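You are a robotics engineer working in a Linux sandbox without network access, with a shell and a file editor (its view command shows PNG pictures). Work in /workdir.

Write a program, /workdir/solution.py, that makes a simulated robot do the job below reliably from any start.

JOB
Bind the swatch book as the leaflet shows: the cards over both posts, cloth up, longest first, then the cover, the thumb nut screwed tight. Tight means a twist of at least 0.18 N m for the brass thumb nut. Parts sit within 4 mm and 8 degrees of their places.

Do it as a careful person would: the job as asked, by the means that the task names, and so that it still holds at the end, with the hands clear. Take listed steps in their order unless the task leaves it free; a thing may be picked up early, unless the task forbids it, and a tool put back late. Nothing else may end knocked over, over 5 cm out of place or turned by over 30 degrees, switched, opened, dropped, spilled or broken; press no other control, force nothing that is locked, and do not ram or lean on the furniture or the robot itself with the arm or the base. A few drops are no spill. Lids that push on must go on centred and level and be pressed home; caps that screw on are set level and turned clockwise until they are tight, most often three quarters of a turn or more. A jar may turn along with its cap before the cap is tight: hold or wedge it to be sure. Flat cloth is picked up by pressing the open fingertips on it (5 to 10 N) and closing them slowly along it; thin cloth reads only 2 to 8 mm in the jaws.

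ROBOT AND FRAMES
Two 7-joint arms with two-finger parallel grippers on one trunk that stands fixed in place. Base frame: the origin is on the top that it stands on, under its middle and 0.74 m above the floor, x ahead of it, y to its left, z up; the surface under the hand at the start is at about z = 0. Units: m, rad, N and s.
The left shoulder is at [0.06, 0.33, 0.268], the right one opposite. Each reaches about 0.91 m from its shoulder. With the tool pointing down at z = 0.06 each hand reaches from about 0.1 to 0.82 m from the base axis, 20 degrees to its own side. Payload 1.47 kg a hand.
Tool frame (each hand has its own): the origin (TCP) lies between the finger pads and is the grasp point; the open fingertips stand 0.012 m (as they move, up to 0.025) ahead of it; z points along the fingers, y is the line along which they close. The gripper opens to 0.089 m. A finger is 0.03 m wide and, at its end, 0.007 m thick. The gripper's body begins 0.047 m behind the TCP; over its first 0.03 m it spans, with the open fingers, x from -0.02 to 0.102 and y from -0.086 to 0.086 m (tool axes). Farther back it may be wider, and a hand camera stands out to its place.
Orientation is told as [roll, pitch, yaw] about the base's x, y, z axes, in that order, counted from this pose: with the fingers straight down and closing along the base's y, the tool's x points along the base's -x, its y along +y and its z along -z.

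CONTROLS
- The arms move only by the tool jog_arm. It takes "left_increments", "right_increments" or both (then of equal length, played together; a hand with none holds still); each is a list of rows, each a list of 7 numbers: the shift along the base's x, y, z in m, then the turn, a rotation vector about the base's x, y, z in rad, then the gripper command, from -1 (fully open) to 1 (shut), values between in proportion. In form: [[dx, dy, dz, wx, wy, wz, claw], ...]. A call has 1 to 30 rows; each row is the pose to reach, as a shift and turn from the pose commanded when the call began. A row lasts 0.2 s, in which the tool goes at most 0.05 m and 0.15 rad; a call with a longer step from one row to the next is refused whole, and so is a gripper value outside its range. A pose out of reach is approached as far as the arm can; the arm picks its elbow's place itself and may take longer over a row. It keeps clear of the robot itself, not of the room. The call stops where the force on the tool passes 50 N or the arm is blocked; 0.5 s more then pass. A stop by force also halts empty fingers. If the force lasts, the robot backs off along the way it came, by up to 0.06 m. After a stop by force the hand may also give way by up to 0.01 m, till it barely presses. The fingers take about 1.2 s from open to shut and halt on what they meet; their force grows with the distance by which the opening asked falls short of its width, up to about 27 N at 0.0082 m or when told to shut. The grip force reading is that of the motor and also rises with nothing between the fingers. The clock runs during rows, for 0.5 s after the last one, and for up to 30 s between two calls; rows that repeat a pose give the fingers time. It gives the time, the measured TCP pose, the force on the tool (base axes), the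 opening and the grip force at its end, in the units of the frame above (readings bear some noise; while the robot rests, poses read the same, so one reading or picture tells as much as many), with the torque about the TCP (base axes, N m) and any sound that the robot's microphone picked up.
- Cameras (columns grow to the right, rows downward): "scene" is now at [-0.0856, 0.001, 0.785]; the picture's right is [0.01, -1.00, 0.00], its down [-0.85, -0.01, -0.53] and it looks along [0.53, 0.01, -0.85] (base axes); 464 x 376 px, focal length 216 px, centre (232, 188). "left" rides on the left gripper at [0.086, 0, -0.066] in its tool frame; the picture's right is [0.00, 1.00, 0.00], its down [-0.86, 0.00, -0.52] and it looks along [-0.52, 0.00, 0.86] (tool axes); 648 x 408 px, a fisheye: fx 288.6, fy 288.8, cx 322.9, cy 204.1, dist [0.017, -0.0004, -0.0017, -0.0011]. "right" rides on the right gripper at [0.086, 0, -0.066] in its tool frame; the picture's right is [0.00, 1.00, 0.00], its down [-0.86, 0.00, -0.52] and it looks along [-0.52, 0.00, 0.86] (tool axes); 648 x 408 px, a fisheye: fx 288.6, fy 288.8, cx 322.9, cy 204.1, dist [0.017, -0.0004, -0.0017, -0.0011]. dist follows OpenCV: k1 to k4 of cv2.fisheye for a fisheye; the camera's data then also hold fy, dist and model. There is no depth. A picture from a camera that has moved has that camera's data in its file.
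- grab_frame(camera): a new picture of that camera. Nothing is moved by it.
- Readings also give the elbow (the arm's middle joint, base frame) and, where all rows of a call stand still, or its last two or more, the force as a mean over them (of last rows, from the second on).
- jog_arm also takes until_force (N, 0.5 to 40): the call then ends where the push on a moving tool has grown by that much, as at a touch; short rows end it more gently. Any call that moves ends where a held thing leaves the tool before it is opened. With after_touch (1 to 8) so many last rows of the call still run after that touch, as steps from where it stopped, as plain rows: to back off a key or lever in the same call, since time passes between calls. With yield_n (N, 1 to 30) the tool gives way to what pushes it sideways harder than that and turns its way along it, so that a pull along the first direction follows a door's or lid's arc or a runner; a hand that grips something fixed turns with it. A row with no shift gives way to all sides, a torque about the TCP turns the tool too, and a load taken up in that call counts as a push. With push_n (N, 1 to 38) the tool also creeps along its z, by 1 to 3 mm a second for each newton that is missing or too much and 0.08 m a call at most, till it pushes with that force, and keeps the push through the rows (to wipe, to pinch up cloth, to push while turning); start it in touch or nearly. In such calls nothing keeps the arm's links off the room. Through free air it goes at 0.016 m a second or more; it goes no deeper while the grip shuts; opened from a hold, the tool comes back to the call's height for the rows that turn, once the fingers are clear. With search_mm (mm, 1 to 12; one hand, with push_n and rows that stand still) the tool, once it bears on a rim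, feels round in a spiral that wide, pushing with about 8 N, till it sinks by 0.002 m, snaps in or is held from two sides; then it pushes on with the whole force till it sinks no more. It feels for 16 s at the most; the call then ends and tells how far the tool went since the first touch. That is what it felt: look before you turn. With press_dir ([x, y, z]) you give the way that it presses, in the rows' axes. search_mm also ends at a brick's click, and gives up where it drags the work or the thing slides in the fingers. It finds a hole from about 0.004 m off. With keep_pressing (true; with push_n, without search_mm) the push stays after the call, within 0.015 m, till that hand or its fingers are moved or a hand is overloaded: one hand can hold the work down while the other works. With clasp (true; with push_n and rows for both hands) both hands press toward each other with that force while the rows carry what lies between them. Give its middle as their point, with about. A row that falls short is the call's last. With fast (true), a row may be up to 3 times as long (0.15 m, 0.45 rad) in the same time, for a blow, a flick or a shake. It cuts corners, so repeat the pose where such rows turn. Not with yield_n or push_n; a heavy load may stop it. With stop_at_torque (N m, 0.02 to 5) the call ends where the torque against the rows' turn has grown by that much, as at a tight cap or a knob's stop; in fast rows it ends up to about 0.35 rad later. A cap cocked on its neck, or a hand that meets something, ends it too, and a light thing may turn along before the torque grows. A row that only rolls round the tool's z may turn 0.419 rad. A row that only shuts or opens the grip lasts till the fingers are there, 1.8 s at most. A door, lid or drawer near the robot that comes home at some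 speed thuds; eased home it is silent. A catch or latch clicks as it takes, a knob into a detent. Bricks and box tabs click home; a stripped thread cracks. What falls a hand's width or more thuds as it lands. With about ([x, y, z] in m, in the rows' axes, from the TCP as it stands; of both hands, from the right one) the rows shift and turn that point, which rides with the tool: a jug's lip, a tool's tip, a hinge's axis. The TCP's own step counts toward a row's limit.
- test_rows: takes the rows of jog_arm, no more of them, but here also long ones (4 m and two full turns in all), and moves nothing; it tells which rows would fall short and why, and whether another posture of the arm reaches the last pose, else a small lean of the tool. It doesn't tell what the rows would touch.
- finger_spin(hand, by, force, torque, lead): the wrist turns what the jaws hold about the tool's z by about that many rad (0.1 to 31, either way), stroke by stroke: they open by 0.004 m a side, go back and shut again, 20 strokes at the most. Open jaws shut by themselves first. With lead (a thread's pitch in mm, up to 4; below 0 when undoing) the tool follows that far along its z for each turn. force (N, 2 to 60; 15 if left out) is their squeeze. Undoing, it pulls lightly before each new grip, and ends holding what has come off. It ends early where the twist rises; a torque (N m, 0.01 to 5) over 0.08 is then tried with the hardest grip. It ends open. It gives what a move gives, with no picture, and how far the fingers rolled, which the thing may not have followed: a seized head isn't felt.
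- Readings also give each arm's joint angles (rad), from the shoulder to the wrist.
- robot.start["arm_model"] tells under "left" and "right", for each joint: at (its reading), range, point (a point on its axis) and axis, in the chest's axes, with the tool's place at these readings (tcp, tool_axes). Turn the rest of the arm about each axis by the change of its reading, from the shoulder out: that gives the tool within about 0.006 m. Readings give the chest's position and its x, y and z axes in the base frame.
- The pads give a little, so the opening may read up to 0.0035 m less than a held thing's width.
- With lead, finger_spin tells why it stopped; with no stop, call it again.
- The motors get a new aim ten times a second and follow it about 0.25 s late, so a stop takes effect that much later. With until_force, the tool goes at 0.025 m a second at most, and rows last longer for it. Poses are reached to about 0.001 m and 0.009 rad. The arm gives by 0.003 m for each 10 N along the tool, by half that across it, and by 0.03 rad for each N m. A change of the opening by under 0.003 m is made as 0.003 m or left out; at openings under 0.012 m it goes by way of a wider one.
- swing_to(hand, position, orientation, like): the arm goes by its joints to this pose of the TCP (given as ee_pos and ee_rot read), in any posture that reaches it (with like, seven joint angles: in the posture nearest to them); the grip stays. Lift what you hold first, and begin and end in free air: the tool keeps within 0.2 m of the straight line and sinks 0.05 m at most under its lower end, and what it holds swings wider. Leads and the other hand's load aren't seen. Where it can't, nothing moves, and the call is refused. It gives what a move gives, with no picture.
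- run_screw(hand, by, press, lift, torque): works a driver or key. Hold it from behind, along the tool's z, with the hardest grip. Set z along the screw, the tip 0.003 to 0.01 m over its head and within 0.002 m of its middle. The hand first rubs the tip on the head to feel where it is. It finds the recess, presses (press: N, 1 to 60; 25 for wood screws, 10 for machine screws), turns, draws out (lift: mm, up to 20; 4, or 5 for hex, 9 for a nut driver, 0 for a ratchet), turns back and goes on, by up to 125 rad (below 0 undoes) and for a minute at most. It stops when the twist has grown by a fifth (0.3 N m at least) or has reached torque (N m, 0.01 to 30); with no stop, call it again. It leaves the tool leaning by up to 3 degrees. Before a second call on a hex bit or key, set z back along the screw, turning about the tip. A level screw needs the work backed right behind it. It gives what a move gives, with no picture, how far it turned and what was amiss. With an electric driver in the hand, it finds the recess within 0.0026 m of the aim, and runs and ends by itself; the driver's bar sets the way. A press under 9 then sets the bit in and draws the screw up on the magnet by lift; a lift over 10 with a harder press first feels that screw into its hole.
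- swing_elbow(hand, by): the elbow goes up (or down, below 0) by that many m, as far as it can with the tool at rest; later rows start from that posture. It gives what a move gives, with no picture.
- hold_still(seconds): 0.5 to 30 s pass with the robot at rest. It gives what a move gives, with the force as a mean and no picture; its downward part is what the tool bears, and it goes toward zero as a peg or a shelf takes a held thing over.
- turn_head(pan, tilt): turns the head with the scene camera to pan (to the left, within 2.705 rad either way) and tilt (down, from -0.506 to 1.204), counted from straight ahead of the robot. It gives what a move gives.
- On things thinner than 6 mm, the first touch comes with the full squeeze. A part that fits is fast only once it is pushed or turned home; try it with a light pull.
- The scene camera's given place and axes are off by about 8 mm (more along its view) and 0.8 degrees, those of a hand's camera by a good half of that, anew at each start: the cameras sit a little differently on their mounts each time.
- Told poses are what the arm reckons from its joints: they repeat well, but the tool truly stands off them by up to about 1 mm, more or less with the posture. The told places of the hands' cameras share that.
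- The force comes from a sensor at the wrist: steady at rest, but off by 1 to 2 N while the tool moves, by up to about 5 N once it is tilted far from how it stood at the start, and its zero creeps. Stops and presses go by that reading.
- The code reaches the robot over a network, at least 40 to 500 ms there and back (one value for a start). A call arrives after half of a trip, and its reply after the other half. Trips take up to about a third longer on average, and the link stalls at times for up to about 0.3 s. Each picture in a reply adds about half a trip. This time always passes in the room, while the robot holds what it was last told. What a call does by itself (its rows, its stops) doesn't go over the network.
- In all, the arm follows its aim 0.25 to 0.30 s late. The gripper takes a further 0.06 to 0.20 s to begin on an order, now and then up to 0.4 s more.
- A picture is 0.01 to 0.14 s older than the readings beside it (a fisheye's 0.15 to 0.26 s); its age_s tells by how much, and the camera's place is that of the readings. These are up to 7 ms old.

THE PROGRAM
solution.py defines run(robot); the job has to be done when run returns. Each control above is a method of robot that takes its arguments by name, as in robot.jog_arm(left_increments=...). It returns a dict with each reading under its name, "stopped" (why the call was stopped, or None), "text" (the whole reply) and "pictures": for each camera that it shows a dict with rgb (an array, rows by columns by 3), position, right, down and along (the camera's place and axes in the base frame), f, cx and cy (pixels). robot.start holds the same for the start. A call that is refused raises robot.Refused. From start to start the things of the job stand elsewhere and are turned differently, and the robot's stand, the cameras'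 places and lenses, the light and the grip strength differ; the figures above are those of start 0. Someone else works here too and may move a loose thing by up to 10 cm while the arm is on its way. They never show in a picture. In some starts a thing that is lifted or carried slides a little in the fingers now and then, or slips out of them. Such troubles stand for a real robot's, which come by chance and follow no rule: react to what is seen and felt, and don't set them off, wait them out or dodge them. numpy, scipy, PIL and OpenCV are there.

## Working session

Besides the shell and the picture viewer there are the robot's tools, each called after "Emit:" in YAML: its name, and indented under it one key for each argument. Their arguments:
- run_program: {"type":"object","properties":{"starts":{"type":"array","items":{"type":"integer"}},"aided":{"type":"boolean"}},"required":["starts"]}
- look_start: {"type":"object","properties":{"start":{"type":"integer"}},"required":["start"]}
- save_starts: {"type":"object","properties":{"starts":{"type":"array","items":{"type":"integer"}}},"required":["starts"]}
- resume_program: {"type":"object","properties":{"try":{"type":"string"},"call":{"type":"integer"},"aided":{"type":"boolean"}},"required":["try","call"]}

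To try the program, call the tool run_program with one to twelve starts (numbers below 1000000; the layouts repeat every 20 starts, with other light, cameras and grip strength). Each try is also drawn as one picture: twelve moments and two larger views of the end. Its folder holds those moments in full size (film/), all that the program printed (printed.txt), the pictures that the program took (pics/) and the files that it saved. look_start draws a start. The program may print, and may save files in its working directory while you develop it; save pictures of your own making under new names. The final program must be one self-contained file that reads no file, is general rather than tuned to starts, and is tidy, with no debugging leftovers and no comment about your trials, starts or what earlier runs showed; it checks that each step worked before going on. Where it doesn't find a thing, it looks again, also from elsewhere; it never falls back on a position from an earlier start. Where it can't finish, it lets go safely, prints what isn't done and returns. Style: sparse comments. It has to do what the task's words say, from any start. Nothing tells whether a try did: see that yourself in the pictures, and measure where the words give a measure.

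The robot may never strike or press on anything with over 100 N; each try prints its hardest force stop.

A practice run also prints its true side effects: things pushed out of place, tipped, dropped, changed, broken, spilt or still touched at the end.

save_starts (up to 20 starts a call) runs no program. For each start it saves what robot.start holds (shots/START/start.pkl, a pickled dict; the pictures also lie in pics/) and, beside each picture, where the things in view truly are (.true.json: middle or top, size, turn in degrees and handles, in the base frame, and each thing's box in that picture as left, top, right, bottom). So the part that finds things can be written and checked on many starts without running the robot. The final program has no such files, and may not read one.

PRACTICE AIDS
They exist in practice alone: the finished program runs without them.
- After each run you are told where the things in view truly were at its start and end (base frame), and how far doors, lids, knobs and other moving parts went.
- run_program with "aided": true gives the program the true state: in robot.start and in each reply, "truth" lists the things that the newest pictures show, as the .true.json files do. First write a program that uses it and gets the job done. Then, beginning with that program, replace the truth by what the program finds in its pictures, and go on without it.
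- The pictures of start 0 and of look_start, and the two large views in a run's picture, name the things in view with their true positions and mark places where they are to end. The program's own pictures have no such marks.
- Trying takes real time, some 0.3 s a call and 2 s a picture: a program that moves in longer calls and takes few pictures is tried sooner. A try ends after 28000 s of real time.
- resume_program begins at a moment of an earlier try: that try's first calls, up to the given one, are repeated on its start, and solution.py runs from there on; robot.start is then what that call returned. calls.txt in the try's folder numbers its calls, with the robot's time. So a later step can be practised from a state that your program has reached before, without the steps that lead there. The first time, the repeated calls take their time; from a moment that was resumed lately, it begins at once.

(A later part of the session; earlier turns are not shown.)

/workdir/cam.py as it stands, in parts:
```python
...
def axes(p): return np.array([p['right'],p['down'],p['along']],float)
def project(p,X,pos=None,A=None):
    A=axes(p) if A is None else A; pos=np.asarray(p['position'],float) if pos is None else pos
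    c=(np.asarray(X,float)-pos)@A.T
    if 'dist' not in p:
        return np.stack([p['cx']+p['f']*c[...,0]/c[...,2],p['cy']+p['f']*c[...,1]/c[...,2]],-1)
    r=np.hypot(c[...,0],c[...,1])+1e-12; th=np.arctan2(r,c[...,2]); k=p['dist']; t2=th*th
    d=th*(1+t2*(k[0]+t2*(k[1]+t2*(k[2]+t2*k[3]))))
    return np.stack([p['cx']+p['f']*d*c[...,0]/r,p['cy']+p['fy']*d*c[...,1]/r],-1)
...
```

View /workdir/v/m.png

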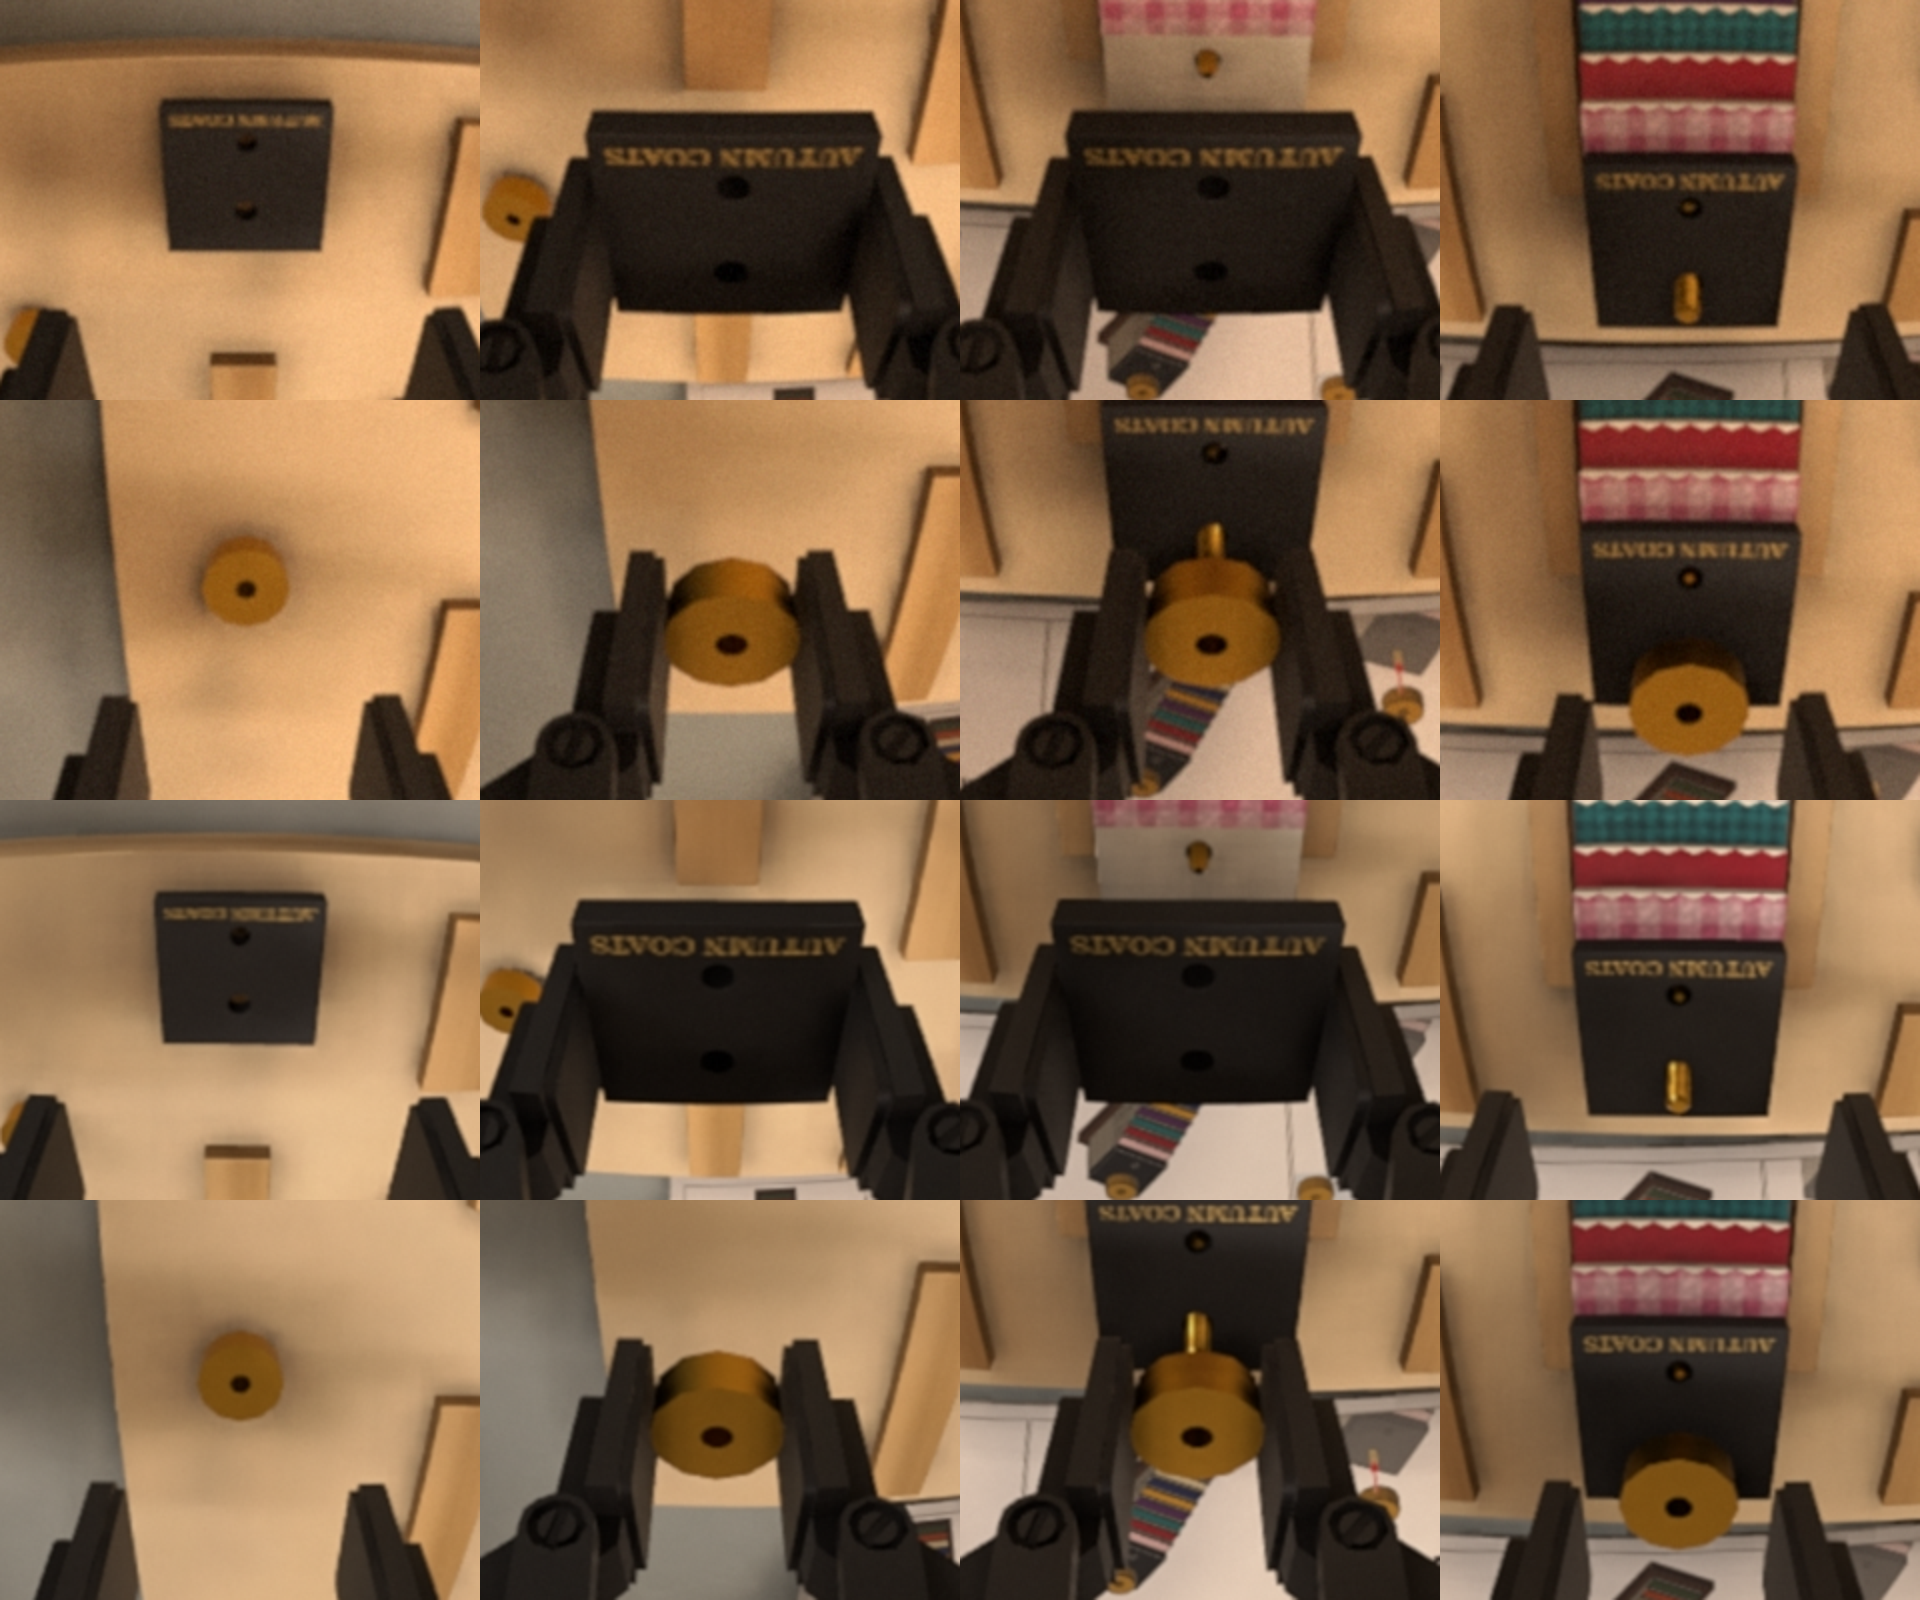

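```bash
mkdir -p /workdir/src && cd /workdir && cat > src/a_vision.py <<'E'
"""Binds the swatch book: cards (longest first) and cover over both posts, then the thumb nut."""
import cv2
import numpy as np
from scipy.optimize import least_squares
from scipy.spatial.transform import Rotation

# Sizes of the things, in m. A part's frame has its origin in the top of its front hole,
# x toward its head end and z up; the book's origin is the foot of its threaded post.
CARD_COUNT = 9
WIDTH = 0.052
HEAD = 0.016
PIN = -0.024
CLOTH = -0.031
CARD_THICK, COVER_THICK, NUT_THICK = 0.004, 0.008, 0.015
NUT_RADIUS = 0.014
BOOK_WIDTH, BOOK_LENGTH, BOOK_HEAD = 0.066, 0.168, 0.024
POST_HEIGHT, PIN_HEIGHT = 0.057, 0.044
BOARD_TOP, RISER_TOP, BOOK_TOP = 0.027, 0.036, 0.037

X, Y, Z = np.eye(3)
TOOL_DOWN = np.diag([-1.0, 1.0, -1.0])


def unit(v):
    return v / (np.linalg.norm(v, axis=-1, keepdims=True) + 1e-12)


def turn(rotvec):
    return Rotation.from_rotvec(rotvec).as_matrix()


def wrap(angle):
    return (angle + np.pi) % (2 * np.pi) - np.pi


class Pose:
    def __init__(self, p=(0, 0, 0), R=np.eye(3)):
        self.p, self.R = np.array(p, float), np.array(R, float)

    @classmethod
    def flat(cls, p, yaw=0.0):
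        return cls(p, turn(yaw * Z))

    def __call__(self, points):
        return np.asarray(points, float) @ self.R.T + self.p

    def __mul__(self, other):
        return Pose(self(other.p), self.R @ other.R)

    def inverse(self):
        return Pose(-self.p @ self.R, self.R.T)

    def nudged(self, step):
        """Shifted by step[:3] and turned by step[3:], both in its own axes."""
        return Pose(self(step[:3]), self.R @ turn(step[3:]))

    def shifted(self, shift):
        return Pose(self.p + shift, self.R)

    def step_to(self, other):
        rest = self.inverse() * other
        return np.r_[rest.p, Rotation.from_matrix(rest.R).as_rotvec()]

    @property
    def yaw(self):
        return np.arctan2(self.R[1, 0], self.R[0, 0])

    @property
    def tilt(self):
        return np.arccos(np.clip(self.R[2, 2], -1, 1))


class View:
    """A hand camera's picture, with the hand that took it."""

    def __init__(self, picture, hand, opening, mount=np.zeros(6)):
        self.picture, self.hand = picture, hand
        self.image = cv2.GaussianBlur(picture["rgb"].astype(np.float32), (0, 0), 0.7)
        self.remount(mount)
        self.frame = np.zeros(self.image.shape[:2], np.uint8)
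        cv2.circle(self.frame, (round(picture["cx"]), round(picture["cy"])), 312, 1, -1)
        self.frame[:3] = self.frame[-3:] = 0
        self.clear = self.frame.copy()
        for side in (-1, 1):
            tip = [(x, side * (opening / 2 + y), -0.027) for x in (-0.019, 0.019) for y in (-0.003, 0.011)]
            root = [(x, side * (opening / 2 + y), 0.045) for x in (-0.02, 0.02) for y in (-0.003, 0.04)]
            outline = cv2.convexHull(self.project(hand(tip + root)).astype(np.int32))
            cv2.fillConvexPoly(self.clear, outline, 0)

    def remount(self, mount):
        told = np.array([self.picture[k] for k in ("right", "down", "along")], float)
        self.axes = turn(mount[3:]) @ told
        self.at = np.asarray(self.picture["position"], float) + mount[:3] @ told

    def project(self, points):
        c, pic = (points - self.at) @ self.axes.T, self.picture
        radius = np.hypot(c[..., 0], c[..., 1]) + 1e-12
        angle = np.minimum(np.arctan2(radius, c[..., 2]), 1.5)
        scale = angle * np.polyval([*pic["dist"][::-1], 1], angle ** 2) / radius
        return np.stack([pic["cx"] + pic["f"] * scale * c[..., 0], pic["cy"] + pic["fy"] * scale * c[..., 1]], -1)

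    def sample(self, pixels, image=None):
        image = self.image if image is None else image
        grid = pixels.reshape(-1, pixels.shape[-2], 2).astype(np.float32)
        return cv2.remap(image, grid, None, cv2.INTER_LINEAR).reshape(pixels.shape[:-1] + image.shape[2:])

    def colours(self, points):
        return self.sample(self.project(points))

    def sees(self, points):
        return self.sample(self.project(points), self.clear) > 0

    def plan(self, z, reach=0.34, cell=0.001):
        """The level plane at height z as seen from above: its points, their colours, and which are in view."""
        steps = np.arange(-reach, reach, cell)
        middle = self.at + 0.3 * reach * self.hand.R[:, 0]
        x, y = np.meshgrid(middle[0] + steps, middle[1] + steps, indexing="ij")
        points = np.stack([x, y, np.full_like(x, z)], -1)
        pixels = self.project(points)
        steep = unit(self.at - points)[..., 2] > 0.4
        return points, self.sample(pixels), (self.sample(pixels, self.clear) > 0) & steep


# An outline is an array of rows: point, tangent and polarity. Polarity 1 says that it is
# brighter to the left of the tangent, -1 darker, 0 that the colour changes either way.
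def line(a, b, polarity, z=0.0, spacing=0.003):
    a, b = np.array([*a, z]), np.array([*b, z])
    count = max(2, round(np.linalg.norm(b - a) / spacing))
    return np.array([[*(a + (b - a) * s), *unit(b - a), polarity] for s in (np.arange(count) + 0.5) / count])


def arc(x, radius, polarity, z=0.0, start=0.0, end=2 * np.pi, count=12):
    angles = start + (end - start) * (np.arange(count) + 0.5) / count
    return np.array([[x + radius * np.cos(a), radius * np.sin(a), z, -np.sin(a), np.cos(a), 0, polarity]
                     for a in angles])


def card_outline(length=None):
    w = WIDTH / 2
    edges = [line((HEAD, -w + 0.002), (HEAD, w - 0.002), 0), line((CLOTH, w - 0.002), (CLOTH, -w + 0.002), 0),
             line((HEAD - 0.002, w), (CLOTH + 0.002, w), 1), line((CLOTH + 0.002, -w), (HEAD - 0.002, -w), 1),
             arc(0, 0.0035, -1), arc(PIN, 0.003, -1)]
    if length:
        tail = HEAD - length + 0.005
        edges += [line((CLOTH - 0.002, w), (tail, w), 0, spacing=0.006),
                  line((tail, -w), (CLOTH - 0.002, -w), 0, spacing=0.006)]
    return np.vstack(edges)


class Edges:
    """Where a picture shows the points of an outline."""

    def __init__(self, view, outline, pose, reach, masked=True):
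        points = pose(outline[:, :3])
        pixels = view.project(points)
        along = unit(view.project(points + 1e-4 * outline[:, 3:6] @ pose.R.T) - pixels)
        left = np.stack([along[:, 1], -along[:, 0]], -1)
        steps = np.arange(-reach - 1, reach + 1.01, 0.5)
        scan = pixels[:, None] + steps[:, None] * left[:, None]
        profile = sum(view.sample(scan + s * along[:, None]) for s in (-0.8, 0, 0.8)) / 3
        slope = profile[:, 2:] - profile[:, :-2]
        polarity = outline[:, 6:7]
        strength = np.where(polarity == 0, np.linalg.norm(slope, axis=-1) / 3 ** 0.5,
                            polarity * (slope @ [0.2, 0.3, 0.5]))
        peaks = (strength[:, 1:-1] >= strength[:, :-2]) & (strength[:, 1:-1] > strength[:, 2:])
        merit = np.sqrt(np.maximum(strength[:, 1:-1], 0)) * peaks * np.exp(-0.5 * (steps[2:-2] / reach) ** 2)
        best, rows = merit.argmax(1) + 1, np.arange(len(points))
        before, peak, after = (strength[rows, best + k] for k in (-1, 0, 1))
        offset = steps[best + 1] + 0.25 * (before - after) / np.minimum(before - 2 * peak + after, -1e-6)
        contrast = peak / (profile[rows, best + 1].mean(-1) + 25)
        visible = view.sample(pixels, view.clear if masked else view.frame) > 0
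        found = visible & (merit.max(1) > 0)
        self.view, self.points, self.left, self.visible = view, outline[:, :3], left, visible
        self.pixels = pixels + np.where(found, offset, 0)[:, None] * left
        self.weight = found * np.clip((contrast - 0.008) / 0.04, 0, 1)

    def errors(self, pose):
        return ((self.view.project(pose(self.points)) - self.pixels) * self.left).sum(-1)

    def support(self, pose):
        """The share of the visible outline that lies on an edge."""
        hits = np.minimum(2 * self.weight, 1) * (np.abs(self.errors(pose)) < 1.0)
        return hits.sum() / max(self.visible.sum(), 0.5 * len(hits))


FREE = np.array([0.02, 0.02, 0.02, 0.2, 0.2, 0.3])
LEVEL = np.array([0.02, 0.02, 0.02, 1e-4, 1e-4, 0.3])
RESTING = np.array([0.02, 0.02, 1e-5, 1e-4, 1e-4, 0.3])


def fit(views, outline, pose, spread, reaches=(5, 3, 2, 2), masked=True):
    """Moves pose, by about spread in each of its six ways, till the outline lies on the pictures' edges."""
    step = np.zeros(6)
    for reach in reaches:
        now = pose.nudged(step)
        found = [Edges(v, outline(v, now) if callable(outline) else outline, now, reach, masked) for v in views]
        weight = np.concatenate([e.weight for e in found])

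        def errors(s):
            moved = pose.nudged(s)
            return np.concatenate([e.errors(moved) for e in found])

        slopes = np.stack([(errors(step + d) - errors(step)) / 1e-5 for d in np.eye(6) * 1e-5], -1)
        for scale in (0.5, 0.3, 0.2):
            error = errors(step)
            w = weight / (1 + (error / (scale * reach)) ** 2) ** 2
            normal = slopes.T @ (slopes * w[:, None]) + np.diag(1 / spread ** 2)
            step = step - np.linalg.solve(normal, slopes.T @ (w * error) + step / spread ** 2)
    pose = pose.nudged(step)
    return pose, np.mean([e.support(pose) for e in found])


def patch(x0, x1, y0, y1, z=0.0, cell=0.002):
    x, y = np.meshgrid(np.arange(x0, x1 + 1e-6, cell), np.arange(y0, y1 + 1e-6, cell), indexing="ij")
    return np.stack([x, y, np.full_like(x, z)], -1)


def disc(radius):
    return cv2.getStructuringElement(cv2.MORPH_ELLIPSE, (2 * radius + 1, 2 * radius + 1))


def dark_spots(points, colours, valid):
    grey = cv2.GaussianBlur(colours.mean(-1), (0, 0), 1.2)
    around = cv2.morphologyEx(grey, cv2.MORPH_CLOSE, disc(6))
    angles = np.arange(12) * np.pi / 6
    ring = np.min([np.roll(grey, (round(6 * np.cos(a)), round(6 * np.sin(a))), (0, 1)) for a in angles], 0)
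    depth = (np.minimum(ring, around) - grey) / (around + 10)
    inside = cv2.erode(valid.astype(np.uint8), disc(6)) > 0
    return points[(depth == cv2.dilate(depth, disc(5))) & (depth > 0.08) & inside]


def at_height(view, point, z):
    return view.at + (point - view.at) * (z - view.at[2]) / (point[2] - view.at[2])


def find_cards(view):
    """The poses of all cards whose two holes are in view."""
    z = RISER_TOP + CARD_THICK
    spots = dark_spots(*view.plan(z))
    gaps = np.linalg.norm(spots[:, None] - spots[None], axis=-1)
    cards = []
    for i, j in zip(*np.nonzero((gaps > 0.017) & (gaps < 0.032))):
        height = view.at[2] - (view.at[2] - z) * -PIN / gaps[i, j]
        height = z if abs(gaps[i, j] + PIN) < 0.0015 else np.clip(height, 0, 0.09)
        front, rear = at_height(view, spots[i], height), at_height(view, spots[j], height)
        pose = Pose.flat(front, np.arctan2(*(front - rear)[1::-1]))
        if not head_is_white(view, pose):
            continue
        pose, support = fit([view], card_outline(), pose, LEVEL)
        if support < 0.8:
            pose, support = max((pose, support), fit([view], card_outline(), pose, FREE), key=lambda f: f[1])
        if support > 0.55 and -0.01 < pose.p[2] < 0.11 and head_is_white(view, pose):
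            cards.append((support, pose))
    kept = []
    for support, pose in sorted(cards, key=lambda c: -c[0]):
        if all(np.linalg.norm(pose(PIN / 2 * X) - other(PIN / 2 * X)) > 0.02 for other in kept):
            kept.append(pose)
    return kept


def head_is_white(view, pose):
    points = np.concatenate([patch(-0.026, 0.011, y, y + 0.012, cell=0.004) for y in (-0.02, 0.008)]).reshape(-1, 3)
    colours = view.colours(pose(points))
    white = np.median(colours, 0)
    even = np.mean(np.abs(colours - white).max(-1) < 0.2 * white.max()) > 0.85
    beyond = [view.colours(pose(patch(x, x + 0.003, -0.018, 0.018))).mean((0, 1)) for x in (0.008, PIN - 0.013)]
    plain, cloth = (np.abs(b - white).sum() for b in beyond)
    return even and cloth > plain and white.min() > 60 and white[2] > 0.55 * white[0]
E
cat > dv.py <<'E'
import sys,pickle,time,glob,importlib,numpy as np
from PIL import Image, ImageDraw
src=''.join(open(f).read()+'\n\n' for f in sorted(glob.glob('/workdir/src/[a-y]_*.py')))
exec(compile(src,'sol','exec'),globals())
np.set_printoptions(precision=2,suppress=True,linewidth=200)
def load(run): return pickle.load(open('/workdir/runs/%s/out.pkl'%run,'rb'))
def hand_of(e):
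    l=e['last']; s=e['side']; return Pose(l[s+'_ee_pos'],Rotation.from_euler('xyz',l[s+'_ee_rot']).as_matrix())
def view_of(e,mount=np.zeros(6)): return View(e['pic'],hand_of(e),e['last'][e['side']+'_opening'],mount)
def true_pose(t):
    yaw=np.radians(t['yaw']+90); c=np.array(t['centre'],float); n=t['name']
    if 'nut' in n: return Pose.flat([*c[:2],t['foot_top_z'][1]],0)
    if 'back' in n: return Pose.flat([c[0]+0.06*np.cos(yaw),c[1]+0.06*np.sin(yaw),0.037],yaw)
    P=Pose.flat(c,yaw); return Pose.flat(P([t['size'][1]/2-0.016,0,t['size'][2]/2]),yaw)
def draw(view,items,scale=2,mask=False):
    a=view.picture['rgb'].copy()
    if mask: a[view.clear==0,2]=160
    im=Image.fromarray(a).resize((648*scale,408*scale),Image.BICUBIC); d=ImageDraw.Draw(im)
    for o,p in items:
        for u,v in (view.project(p(o[:,:3]))+0.5)*scale: d.ellipse([u-1,v-1,u+1,v+1],fill=(0,255,0))
    return im
def sheet(ims,out='v/m.png',nc=2):
    w,h=ims[0].size; M=Image.new('RGB',(w*nc,h*((len(ims)+nc-1)//nc)))
    for i,im in enumerate(ims): M.paste(im,(i%nc*w,i//nc*h))
    M.save(out)
E
cat > t1.py <<'E'
from dv import *
d=load('010_start0'); print({k:v for k,v in d[3]['pic'].items() if k!='rgb'})
ims=[]
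for i in (0,2,4,5,7,9):
    t=time.time(); v=view_of(d[i]); cs=find_cards(v); print(i,len(cs),time.time()-t)
    for c in cs: print('   ',c.p*1000,np.degrees([c.yaw,c.tilt]),fit([v],card_outline(),c,LEVEL,(2,))[1])
    ims.append(draw(v,[(card_outline(),c) for c in cs],mask=True).resize((972,612)))
sheet(ims)
E
python3 t1.py
```

```text
{'position': array([0.35, 0.03, 0.21]), 'right': array([-0.64,  0.77,  0.  ]), 'down': array([0.66, 0.55, 0.52]), 'along': array([ 0.4 ,  0.33, -0.86]), 'f': 288.6, 'cx': 322.9, 'cy': 204.1, 'fy': 288.8, 'dist': array([ 0.02, -0.  , -0.  , -0.  ]), 'model': 'fisheye', 'age_s': 0.186}
0 9 0.9745502471923828
    [311.14 301.51  34.16] [-0.33  0.  ] 1.0
    [320.69 -56.69  40.52] [-0.09  0.  ] 1.0
    [354.91 216.17  35.32] [-0.25  0.  ] 1.0
    [387.25 131.02  36.24] [-0.33  0.  ] 1.0
    [482.44 130.7   36.59] [-0.04  0.  ] 1.0
    [482.39 215.17  36.36] [-0.22  0.  ] 1.0
    [483.26 300.01  34.7 ] [-0.  0.] 1.0
    [ 479.34 -139.54   42.51] [0.43 0.  ] 1.0
    [479.72 -55.87  41.81] [0.23 0.  ] 1.0
2 6 0.6299693584442139
    [321.74 -56.26  38.78] [-0.28  0.  ] 1.0
    [355.66 218.27  34.53] [-0.24  0.  ] 1.0
    [388.48 132.73  35.35] [-0.23  0.  ] 1.0
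    [485.74 132.64  33.4 ] [0.02 0.  ] 1.0
    [485.53 303.05  32.88] [-0.25  0.  ] 1.0
    [ 482.37 -141.4    38.83] [-0.01  0.  ] 1.0
4 4 0.48506903648376465
    [394.   131.71  35.03] [-0.25  0.  ] 1.0
    [490.35 131.78  35.04] [0.08 0.  ] 1.0
    [490.28 215.21  36.21] [-0.2  0. ] 1.0
    [490.31 297.49  36.92] [0.09 0.  ] 1.0
5 7 0.5917561054229736
    [328.42 -54.6   39.91] [0.08 0.  ] 1.0
    [361.02 217.3   40.79] [-0.19  0.  ] 1.0
    [393.33 132.43  42.08] [0.13 0.  ] 1.0
    [486.06 129.91  45.49] [0.04 0.  ] 1.0
    [485.85 212.35  45.62] [0.17 0.  ] 1.0
    [ 488.84 -139.43   41.99] [0.2 0. ] 1.0
    [489.66 -54.64  40.77] [-0.09  0.  ] 1.0
7 5 0.5608761310577393
    [361.34 219.49  39.77] [-0.07  0.  ] 1.0
    [394.22 135.66  39.54] [0.02 0.  ] 1.0
    [488.78 218.3   40.83] [0.45 0.  ] 1.0
    [490.35 -53.91  39.8 ] [-0.01  0.  ] 1.0
    [486.07 296.72  43.51] [0.25 0.  ] 0.9502428536211108
9 1 0.37922167778015137
    [ 488.78 -138.52   43.59] [-0.07  0.  ] 0.9879518072289156
```

View /workdir/v/m.png

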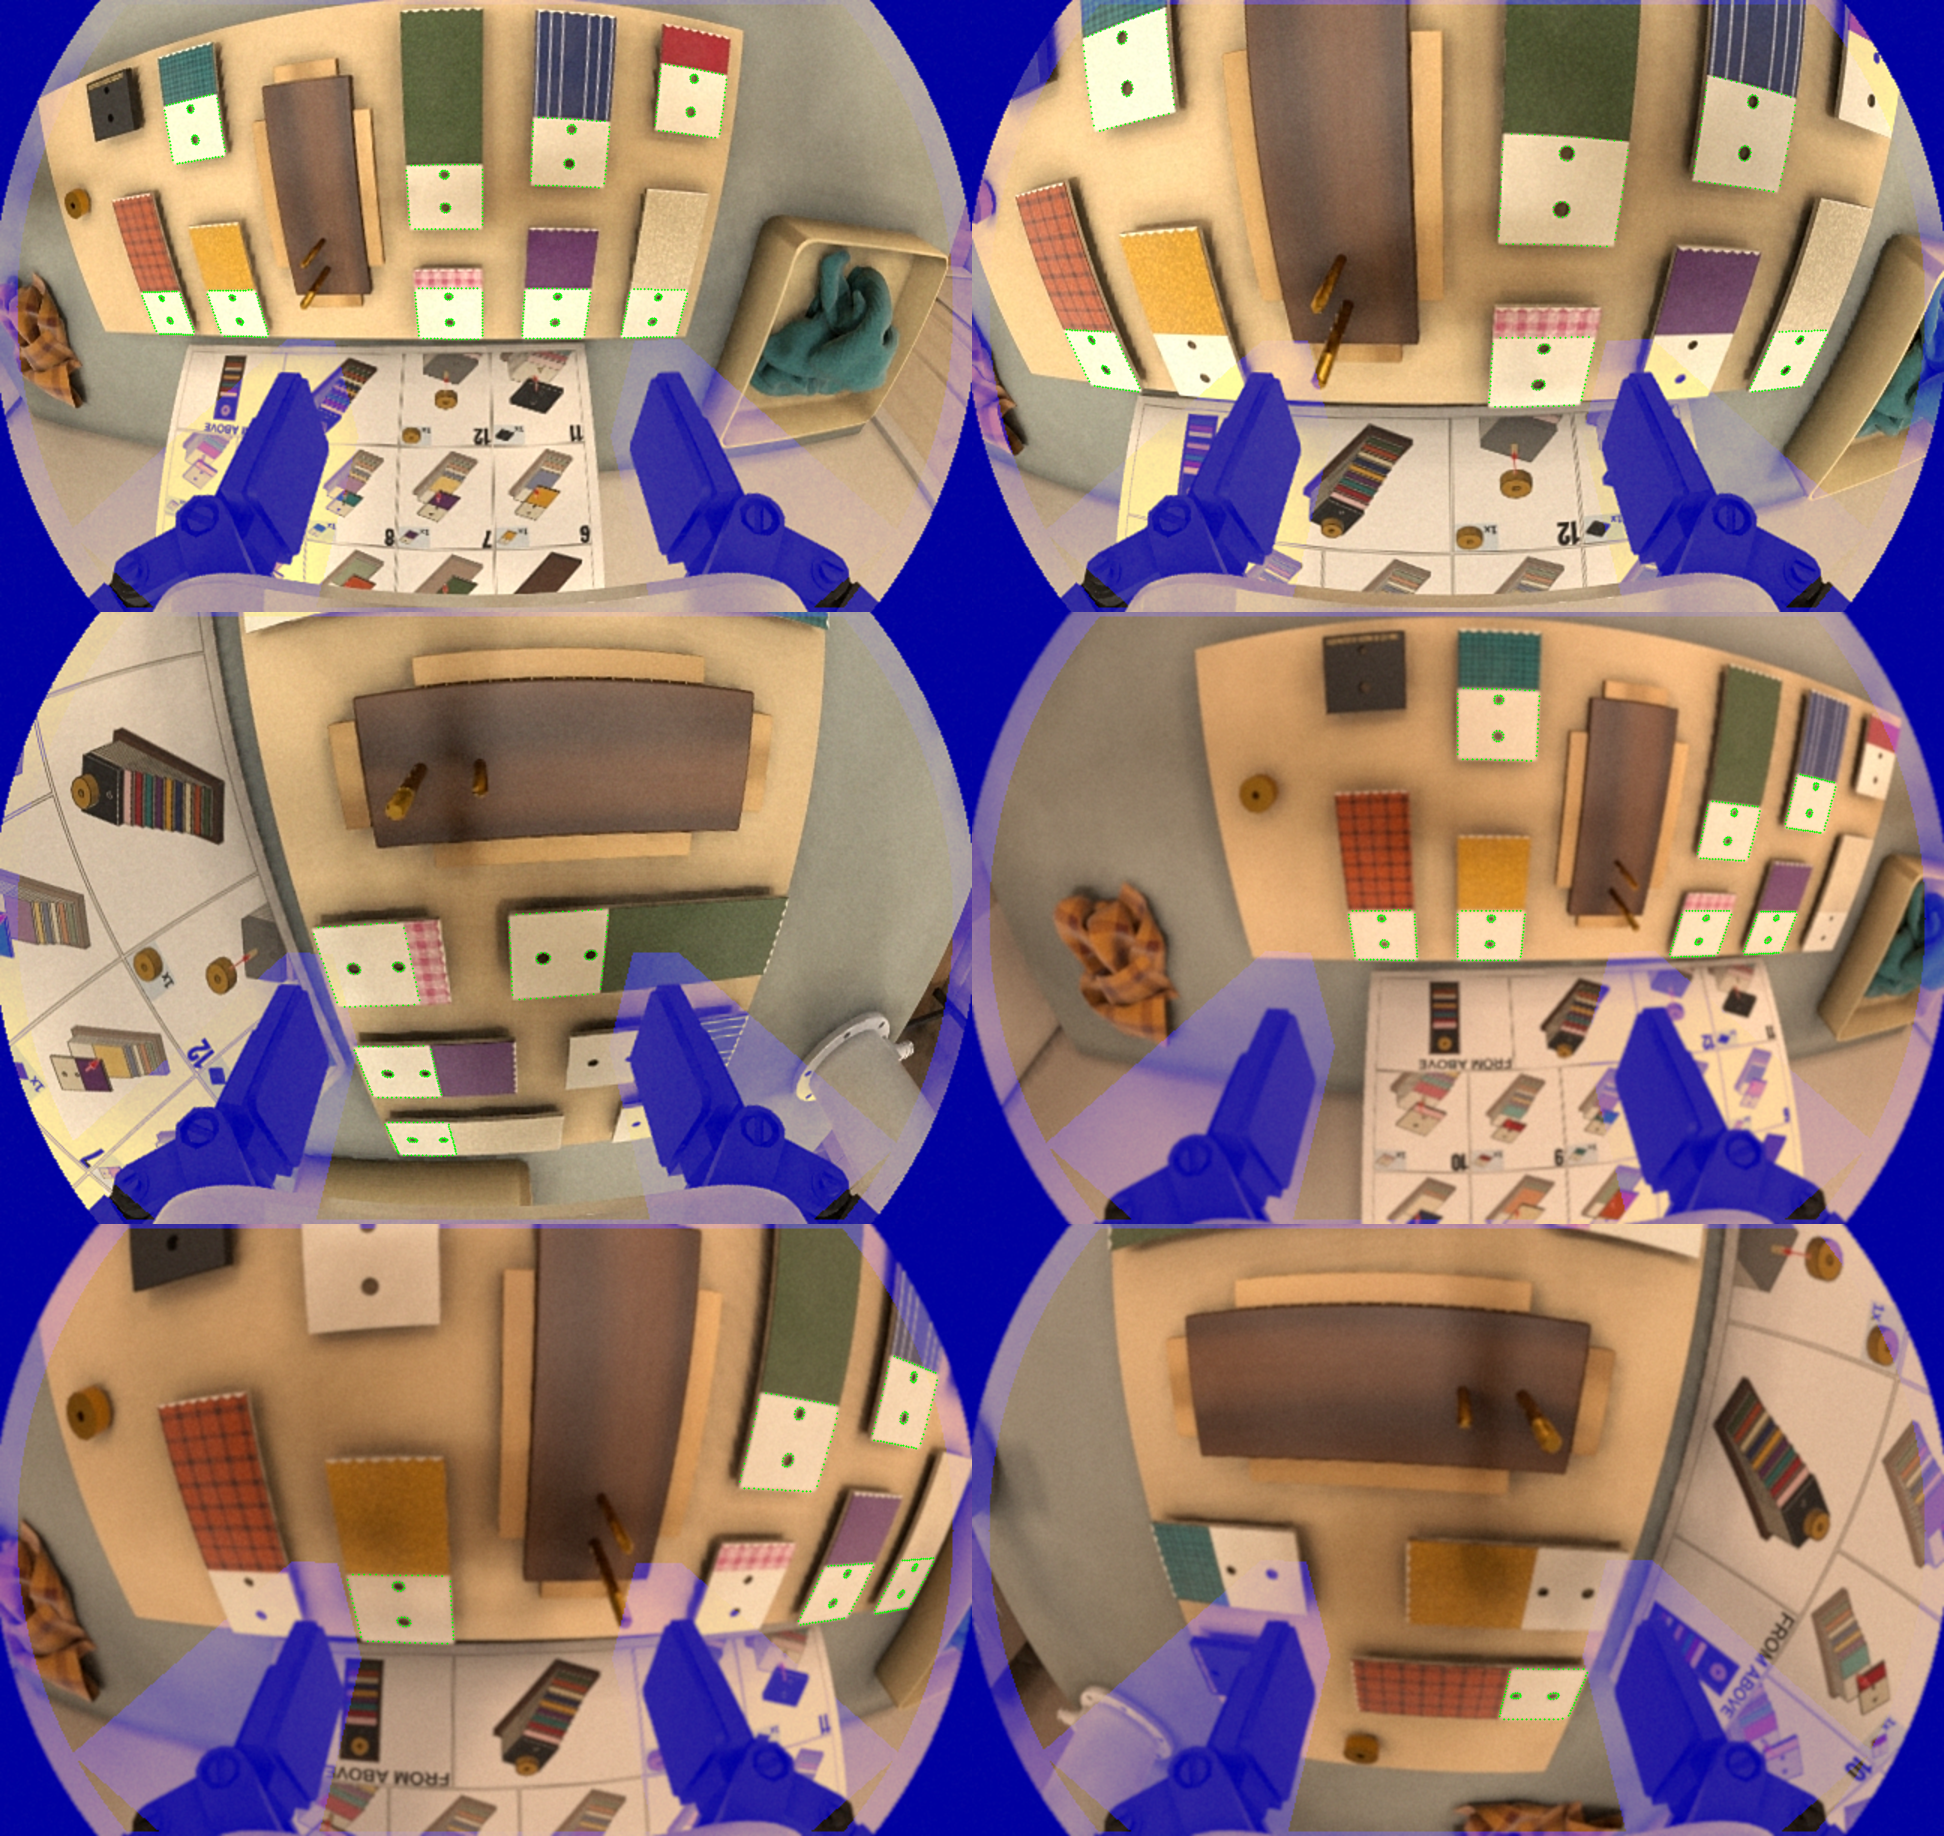

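```bash
cd /workdir && cat > src/b_calib.py <<'E'
def calibrate(views):
    """Finds how the camera sits on its mount from the cards that several pictures show."""
    cards, sightings = [], []
    for view in views:
        for pose in find_cards(view):
            near = [np.linalg.norm(pose.p - card.p) for card in cards]
            if min(near, default=1) > 0.022:
                cards.append(pose)
            sightings.append((view, int(np.argmin([np.linalg.norm(pose.p - c.p) for c in cards])), pose))
    found = [(Edges(view, card_outline(), pose, 2), i) for view, i, pose in sightings]
    top = RISER_TOP + CARD_THICK

    def errors(values):
        mount, places = values[:6], values[6:].reshape(-1, 4)
        for view in views:
            view.remount(mount)
        seen = [0.5 * e.weight * e.errors(Pose.flat(places[i, :3], places[i, 3])) for e, i in found]
        return np.concatenate([*seen, (places[:, 2] - top) / 0.0003, mount / ([0.02] * 3 + [0.04] * 3)])

    guess = np.r_[np.zeros(6), np.ravel([[*card.p, card.yaw] for card in cards])]
    solved = least_squares(errors, guess, loss="soft_l1", f_scale=0.3, x_scale="jac", max_nfev=30)
    scatter = np.median(np.abs(errors(solved.x)))
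    return solved.x[:6], scatter, solved.x[6:].reshape(-1, 4)
E
cat > t2.py <<'E'
from dv import *
M={}
for s in (0,2,4,5,6,7,8,9):
    d=load('010_start%d'%s)
    for side,ids in (('left',range(5)),('right',range(5,10))):
        t=time.time(); m,sc,pl=calibrate([view_of(d[i]) for i in ids]); M[s,side]=m
        T=[true_pose(t) for n,t in d[0]['truth'].items() if 'card' in n]
        err=np.array([min((p[:3]-q.p for q in T),key=np.linalg.norm) for p in pl])*1000
        print(s,side,m[:3]*1000,np.degrees(m[3:]),'%.3f'%sc,len(pl),err.mean(0),err.std(0),'%.1f s'%(time.time()-t))
pickle.dump(M,open('mounts.pkl','wb'))
E
python3 t2.py
```

```text
0 left [ 0.02  4.37 -1.68] [ 0.26 -0.73  0.09] 0.079 9 [-0.25 -0.02 -0.  ] [0.44 0.26 0.04] 10.1 s
0 right [-3.2  -1.37 -0.08] [-0.08 -0.31 -0.05] 0.108 8 [ 0.15 -1.78 -0.02] [0.48 0.69 0.11] 6.8 s
2 left [ 3.91 -2.13  2.76] [ 0.16 -0.07 -0.5 ] 0.070 10 [-2.66 -8.88  0.  ] [10.01 26.56  0.06] 12.4 s
2 right [-5.74  4.8  -0.62] [ 0.15 -0.35  0.02] 0.072 9 [-2.74 -8.98  0.  ] [10.69 28.02  0.19] 8.4 s
4 left [0.02 4.1  0.9 ] [-0.3  -0.49 -0.1 ] 0.072 9 [0.3  0.79 0.01] [0.36 0.59 0.11] 8.2 s
4 right [-3.22 -1.27 15.2 ] [ 0.38 -0.02 -0.11] 0.096 7 [ 0.29  0.01 -0.06] [1.1  0.48 0.28] 6.9 s
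5 left [3.31 1.44 5.79] [ 0.14  0.17 -0.07] 0.104 10 [-2.35 -9.31  0.  ] [10.07 26.44  0.07] 10.9 s
5 right [-0.54  0.94 -2.45] [-0.11 -0.28  0.32] 0.097 9 [-3.15 -9.37 -0.01] [10.83 27.9   0.07] 6.8 s
6 left [4.71 0.56 4.36] [ 0.14 -0.05 -0.71] 0.073 9 [-0.46 -0.07  0.  ] [0.33 0.13 0.05] 7.3 s
6 right [-0.5   6.65  2.93] [-0.05 -0.   -0.22] 0.087 9 [ -2.99 -10.24  -0.01] [10.94 27.85  0.07] 7.0 s
7 left [-3.37  1.68  5.36] [-0.59 -0.38  0.08] 0.096 9 [ 0.11  0.03 -0.  ] [0.57 0.84 0.03] 8.0 s
7 right [ 4.53 -1.07  2.07] [ 0.01  0.05 -0.11] 0.073 9 [ -3.63 -11.89   0.  ] [11.16 27.69  0.02] 8.8 s
8 left [-3.09  1.1   0.76] [ 0.15  0.11 -0.37] 0.074 9 [ 0.83 -0.74  0.  ] [0.37 0.53 0.03] 6.8 s
8 right [-0.16 -0.21  7.41] [ 0.23 -0.07 -0.18] 0.117 9 [ -2.77 -11.69   0.  ] [11.13 27.92  0.07] 6.1 s
9 left [-1.76  2.   -6.  ] [ 0.07  0.06 -0.49] 0.078 9 [-0.26 -0.11 -0.  ] [0.37 0.55 0.05] 7.2 s
9 right [2.87 1.76 1.67] [ 0.31  0.1  -0.15] 0.075 9 [ -3.61 -11.55  -0.  ] [11.39 27.87  0.03] 9.6 s
```

```bash
cd /workdir && cat > t3.py <<'E'
from dv import *
M=pickle.load(open('mounts.pkl','rb'))
def resect(e,m0,lens=False):
    v=view_of(e,m0); T=[true_pose(t) for n,t in e['truth'].items() if 'card' in n and t['centre'][2]<0.0385 and t['name']!=(e['what'] if e['tag']!='above' else '')]
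    E=[]
    for p in T:
        q,s=fit([v],card_outline(),p,LEVEL)
        if s>0.9: E.append((Edges(v,card_outline(),q,2),p))
    f0=e['pic']['f'],e['pic']['fy']
    def err(x):
        v.remount(x[:6])
        if lens: v.picture=dict(v.picture,f=f0[0]*(1+x[6]),fy=f0[1]*(1+x[6]))
        return np.concatenate([a.weight*a.errors(p) for a,p in E])
    if len(E)<4: return None
    r=least_squares(err,np.r_[m0,0][:7 if lens else 6],loss='soft_l1',f_scale=0.3,x_scale=1e-3)
    return r.x,len(E),np.median(np.abs(r.fun))
for s in (0,4):
    d=load('010_start%d'%s)
    for side in ('left','right'):
        print(s,side,M[s,side][:3]*1000,np.degrees(M[s,side][3:]))
        for i,e in enumerate(d[:36]):
            if e['side']!=side or e['tag'] not in('survey','cal','above','done'): continue
            r=resect(e,M[s,side]); r2=resect(e,M[s,side],True)
            if r: print('  ',i,e['tag'],r[0][:3]*1000,np.degrees(r[0][3:6]),r[1],'%.3f'%r[2],'  f%+.4f %.3f'%(r2[0][6],r2[2]),e['last'][side+'_ee_rot'])
E
python3 t3.py
```

```text
0 left [ 0.02  4.37 -1.68] [ 0.26 -0.73  0.09]
   0 survey [ 0.37  4.18 -2.27] [ 0.35 -0.68 -0.03] 9 0.188   f+0.0051 0.178 [0.0, 0.002, 0.002]
   1 cal [ 0.33  4.43 -1.63] [ 0.34 -0.66 -0.03] 8 0.135   f+0.0017 0.135 [0.0, 0.002, 0.002]
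   2 cal [ 0.34  4.1  -1.73] [ 0.37 -0.64 -0.04] 9 0.121   f+0.0016 0.123 [0.0, 0.002, 0.002]
   3 cal [ 0.33  4.35 -1.65] [ 0.32 -0.61 -0.02] 7 0.137   f-0.0010 0.132 [0.002, 0.0, 0.696]
   4 cal [-0.57  3.79 -1.67] [ 0.4  -0.78  0.04] 5 0.151   f+0.0019 0.156 [0.002, 0.0, 1.499]
   10 above [ 0.3   4.46 -1.56] [ 0.28 -0.67 -0.05] 8 0.126   f+0.0025 0.132 [0.004, -0.001, 0.0]
   15 done [ 0.48  3.88 -1.57] [ 0.39 -0.58  0.01] 7 0.135   f+0.0034 0.113 [-0.002, -0.005, -0.002]
   27 done [ 0.45  4.18 -1.85] [ 0.39 -0.6   0.02] 5 0.066   f+0.0011 0.069 [-0.002, -0.003, -0.002]
   28 above [ 0.52  3.95 -1.84] [ 0.32 -0.63  0.02] 5 0.106   f+0.0010 0.101 [-0.002, -0.002, -0.002]
   33 done [ 0.35  4.08 -1.86] [ 0.32 -0.61 -0.02] 4 0.039   f+0.0012 0.044 [-0.001, -0.004, -0.002]
0 right [-3.2  -1.37 -0.08] [-0.08 -0.31 -0.05]
   5 survey [-1.47 -0.04 -1.84] [-0.28 -0.21 -0.  ] 9 0.260   f+0.0029 0.254 [0.0, 0.0, 0.001]
   6 cal [-2.21 -1.38 -1.39] [-0.15 -0.27 -0.03] 7 0.220   f+0.0002 0.221 [0.0, 0.0, 0.0]
   7 cal [-1.95 -1.07 -1.71] [-0.2  -0.22 -0.  ] 8 0.200   f+0.0026 0.190 [0.0, 0.0, 0.0]
   8 cal [-2.3  -1.72 -1.83] [-0.18 -0.3  -0.02] 6 0.207   f+0.0063 0.169 [0.0, 0.0, -0.698]
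   21 done [-2.07 -1.66 -1.94] [-0.11 -0.29 -0.06] 6 0.189   f+0.0072 0.149 [-0.002, 0.002, 0.002]
4 left [0.02 4.1  0.9 ] [-0.3  -0.49 -0.1 ]
   0 survey [ 0.02  4.42 -0.14] [-0.38 -0.4  -0.08] 9 0.140   f+0.0015 0.143 [0.0, 0.0, 0.002]
   1 cal [-0.18  3.64 -0.07] [-0.3  -0.43 -0.06] 8 0.139   f+0.0026 0.147 [0.0, 0.0, 0.0]
   2 cal [-0.51  3.91  0.07] [-0.3  -0.41 -0.07] 9 0.116   f+0.0011 0.116 [0.0, 0.0, 0.0]
   3 cal [-0.13  4.01 -0.13] [-0.43 -0.41 -0.09] 7 0.147   f-0.0016 0.139 [0.0, 0.0, 0.7]
   4 cal [-0.62  3.68  0.11] [-0.34 -0.7  -0.05] 5 0.179   f+0.0052 0.175 [0.0, -0.002, 1.499]
   10 above [-0.39  3.84 -0.09] [-0.29 -0.4  -0.05] 8 0.130   f+0.0025 0.129 [0.0, 0.0, 0.0]
   15 done [-0.17  3.73  0.3 ] [-0.23 -0.29 -0.02] 7 0.109   f+0.0026 0.102 [-0.001, -0.002, 0.0]
   27 done [-0.12  3.45  0.54] [-0.3  -0.47 -0.03] 5 0.066   f+0.0024 0.069 [-0.002, -0.002, 0.002]
   28 above [-0.37  3.7   0.02] [-0.31 -0.39 -0.06] 5 0.091   f+0.0019 0.093 [-0.002, -0.002, 0.0]
   33 done [-0.06  3.98  0.68] [-0.37 -0.39 -0.09] 4 0.038   f+0.0021 0.042 [-0.002, -0.002, 0.0]
4 right [-3.22 -1.27 15.2 ] [ 0.38 -0.02 -0.11]
   5 survey [-2.5   0.23 14.06] [0.27 0.05 0.26] 9 0.185   f+0.0025 0.182 [0.0, 0.0, 0.0]
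   6 cal [-3.51 -0.6  14.56] [0.41 0.06 0.24] 7 0.147   f+0.0008 0.150 [0.0, 0.0, 0.0]
   7 cal [-3.25 -0.93 14.51] [0.33 0.07 0.3 ] 8 0.114   f+0.0016 0.115 [0.0, 0.0, 0.0]
   8 cal [-3.1  -1.11 14.26] [ 0.45 -0.05  0.23] 4 0.136   f+0.0041 0.135 [0.0, 0.0, -0.696]
   21 done [-3.48 -0.19 14.24] [0.44 0.   0.2 ] 6 0.101   f+0.0040 0.093 [0.005, -0.002, -0.002]
```

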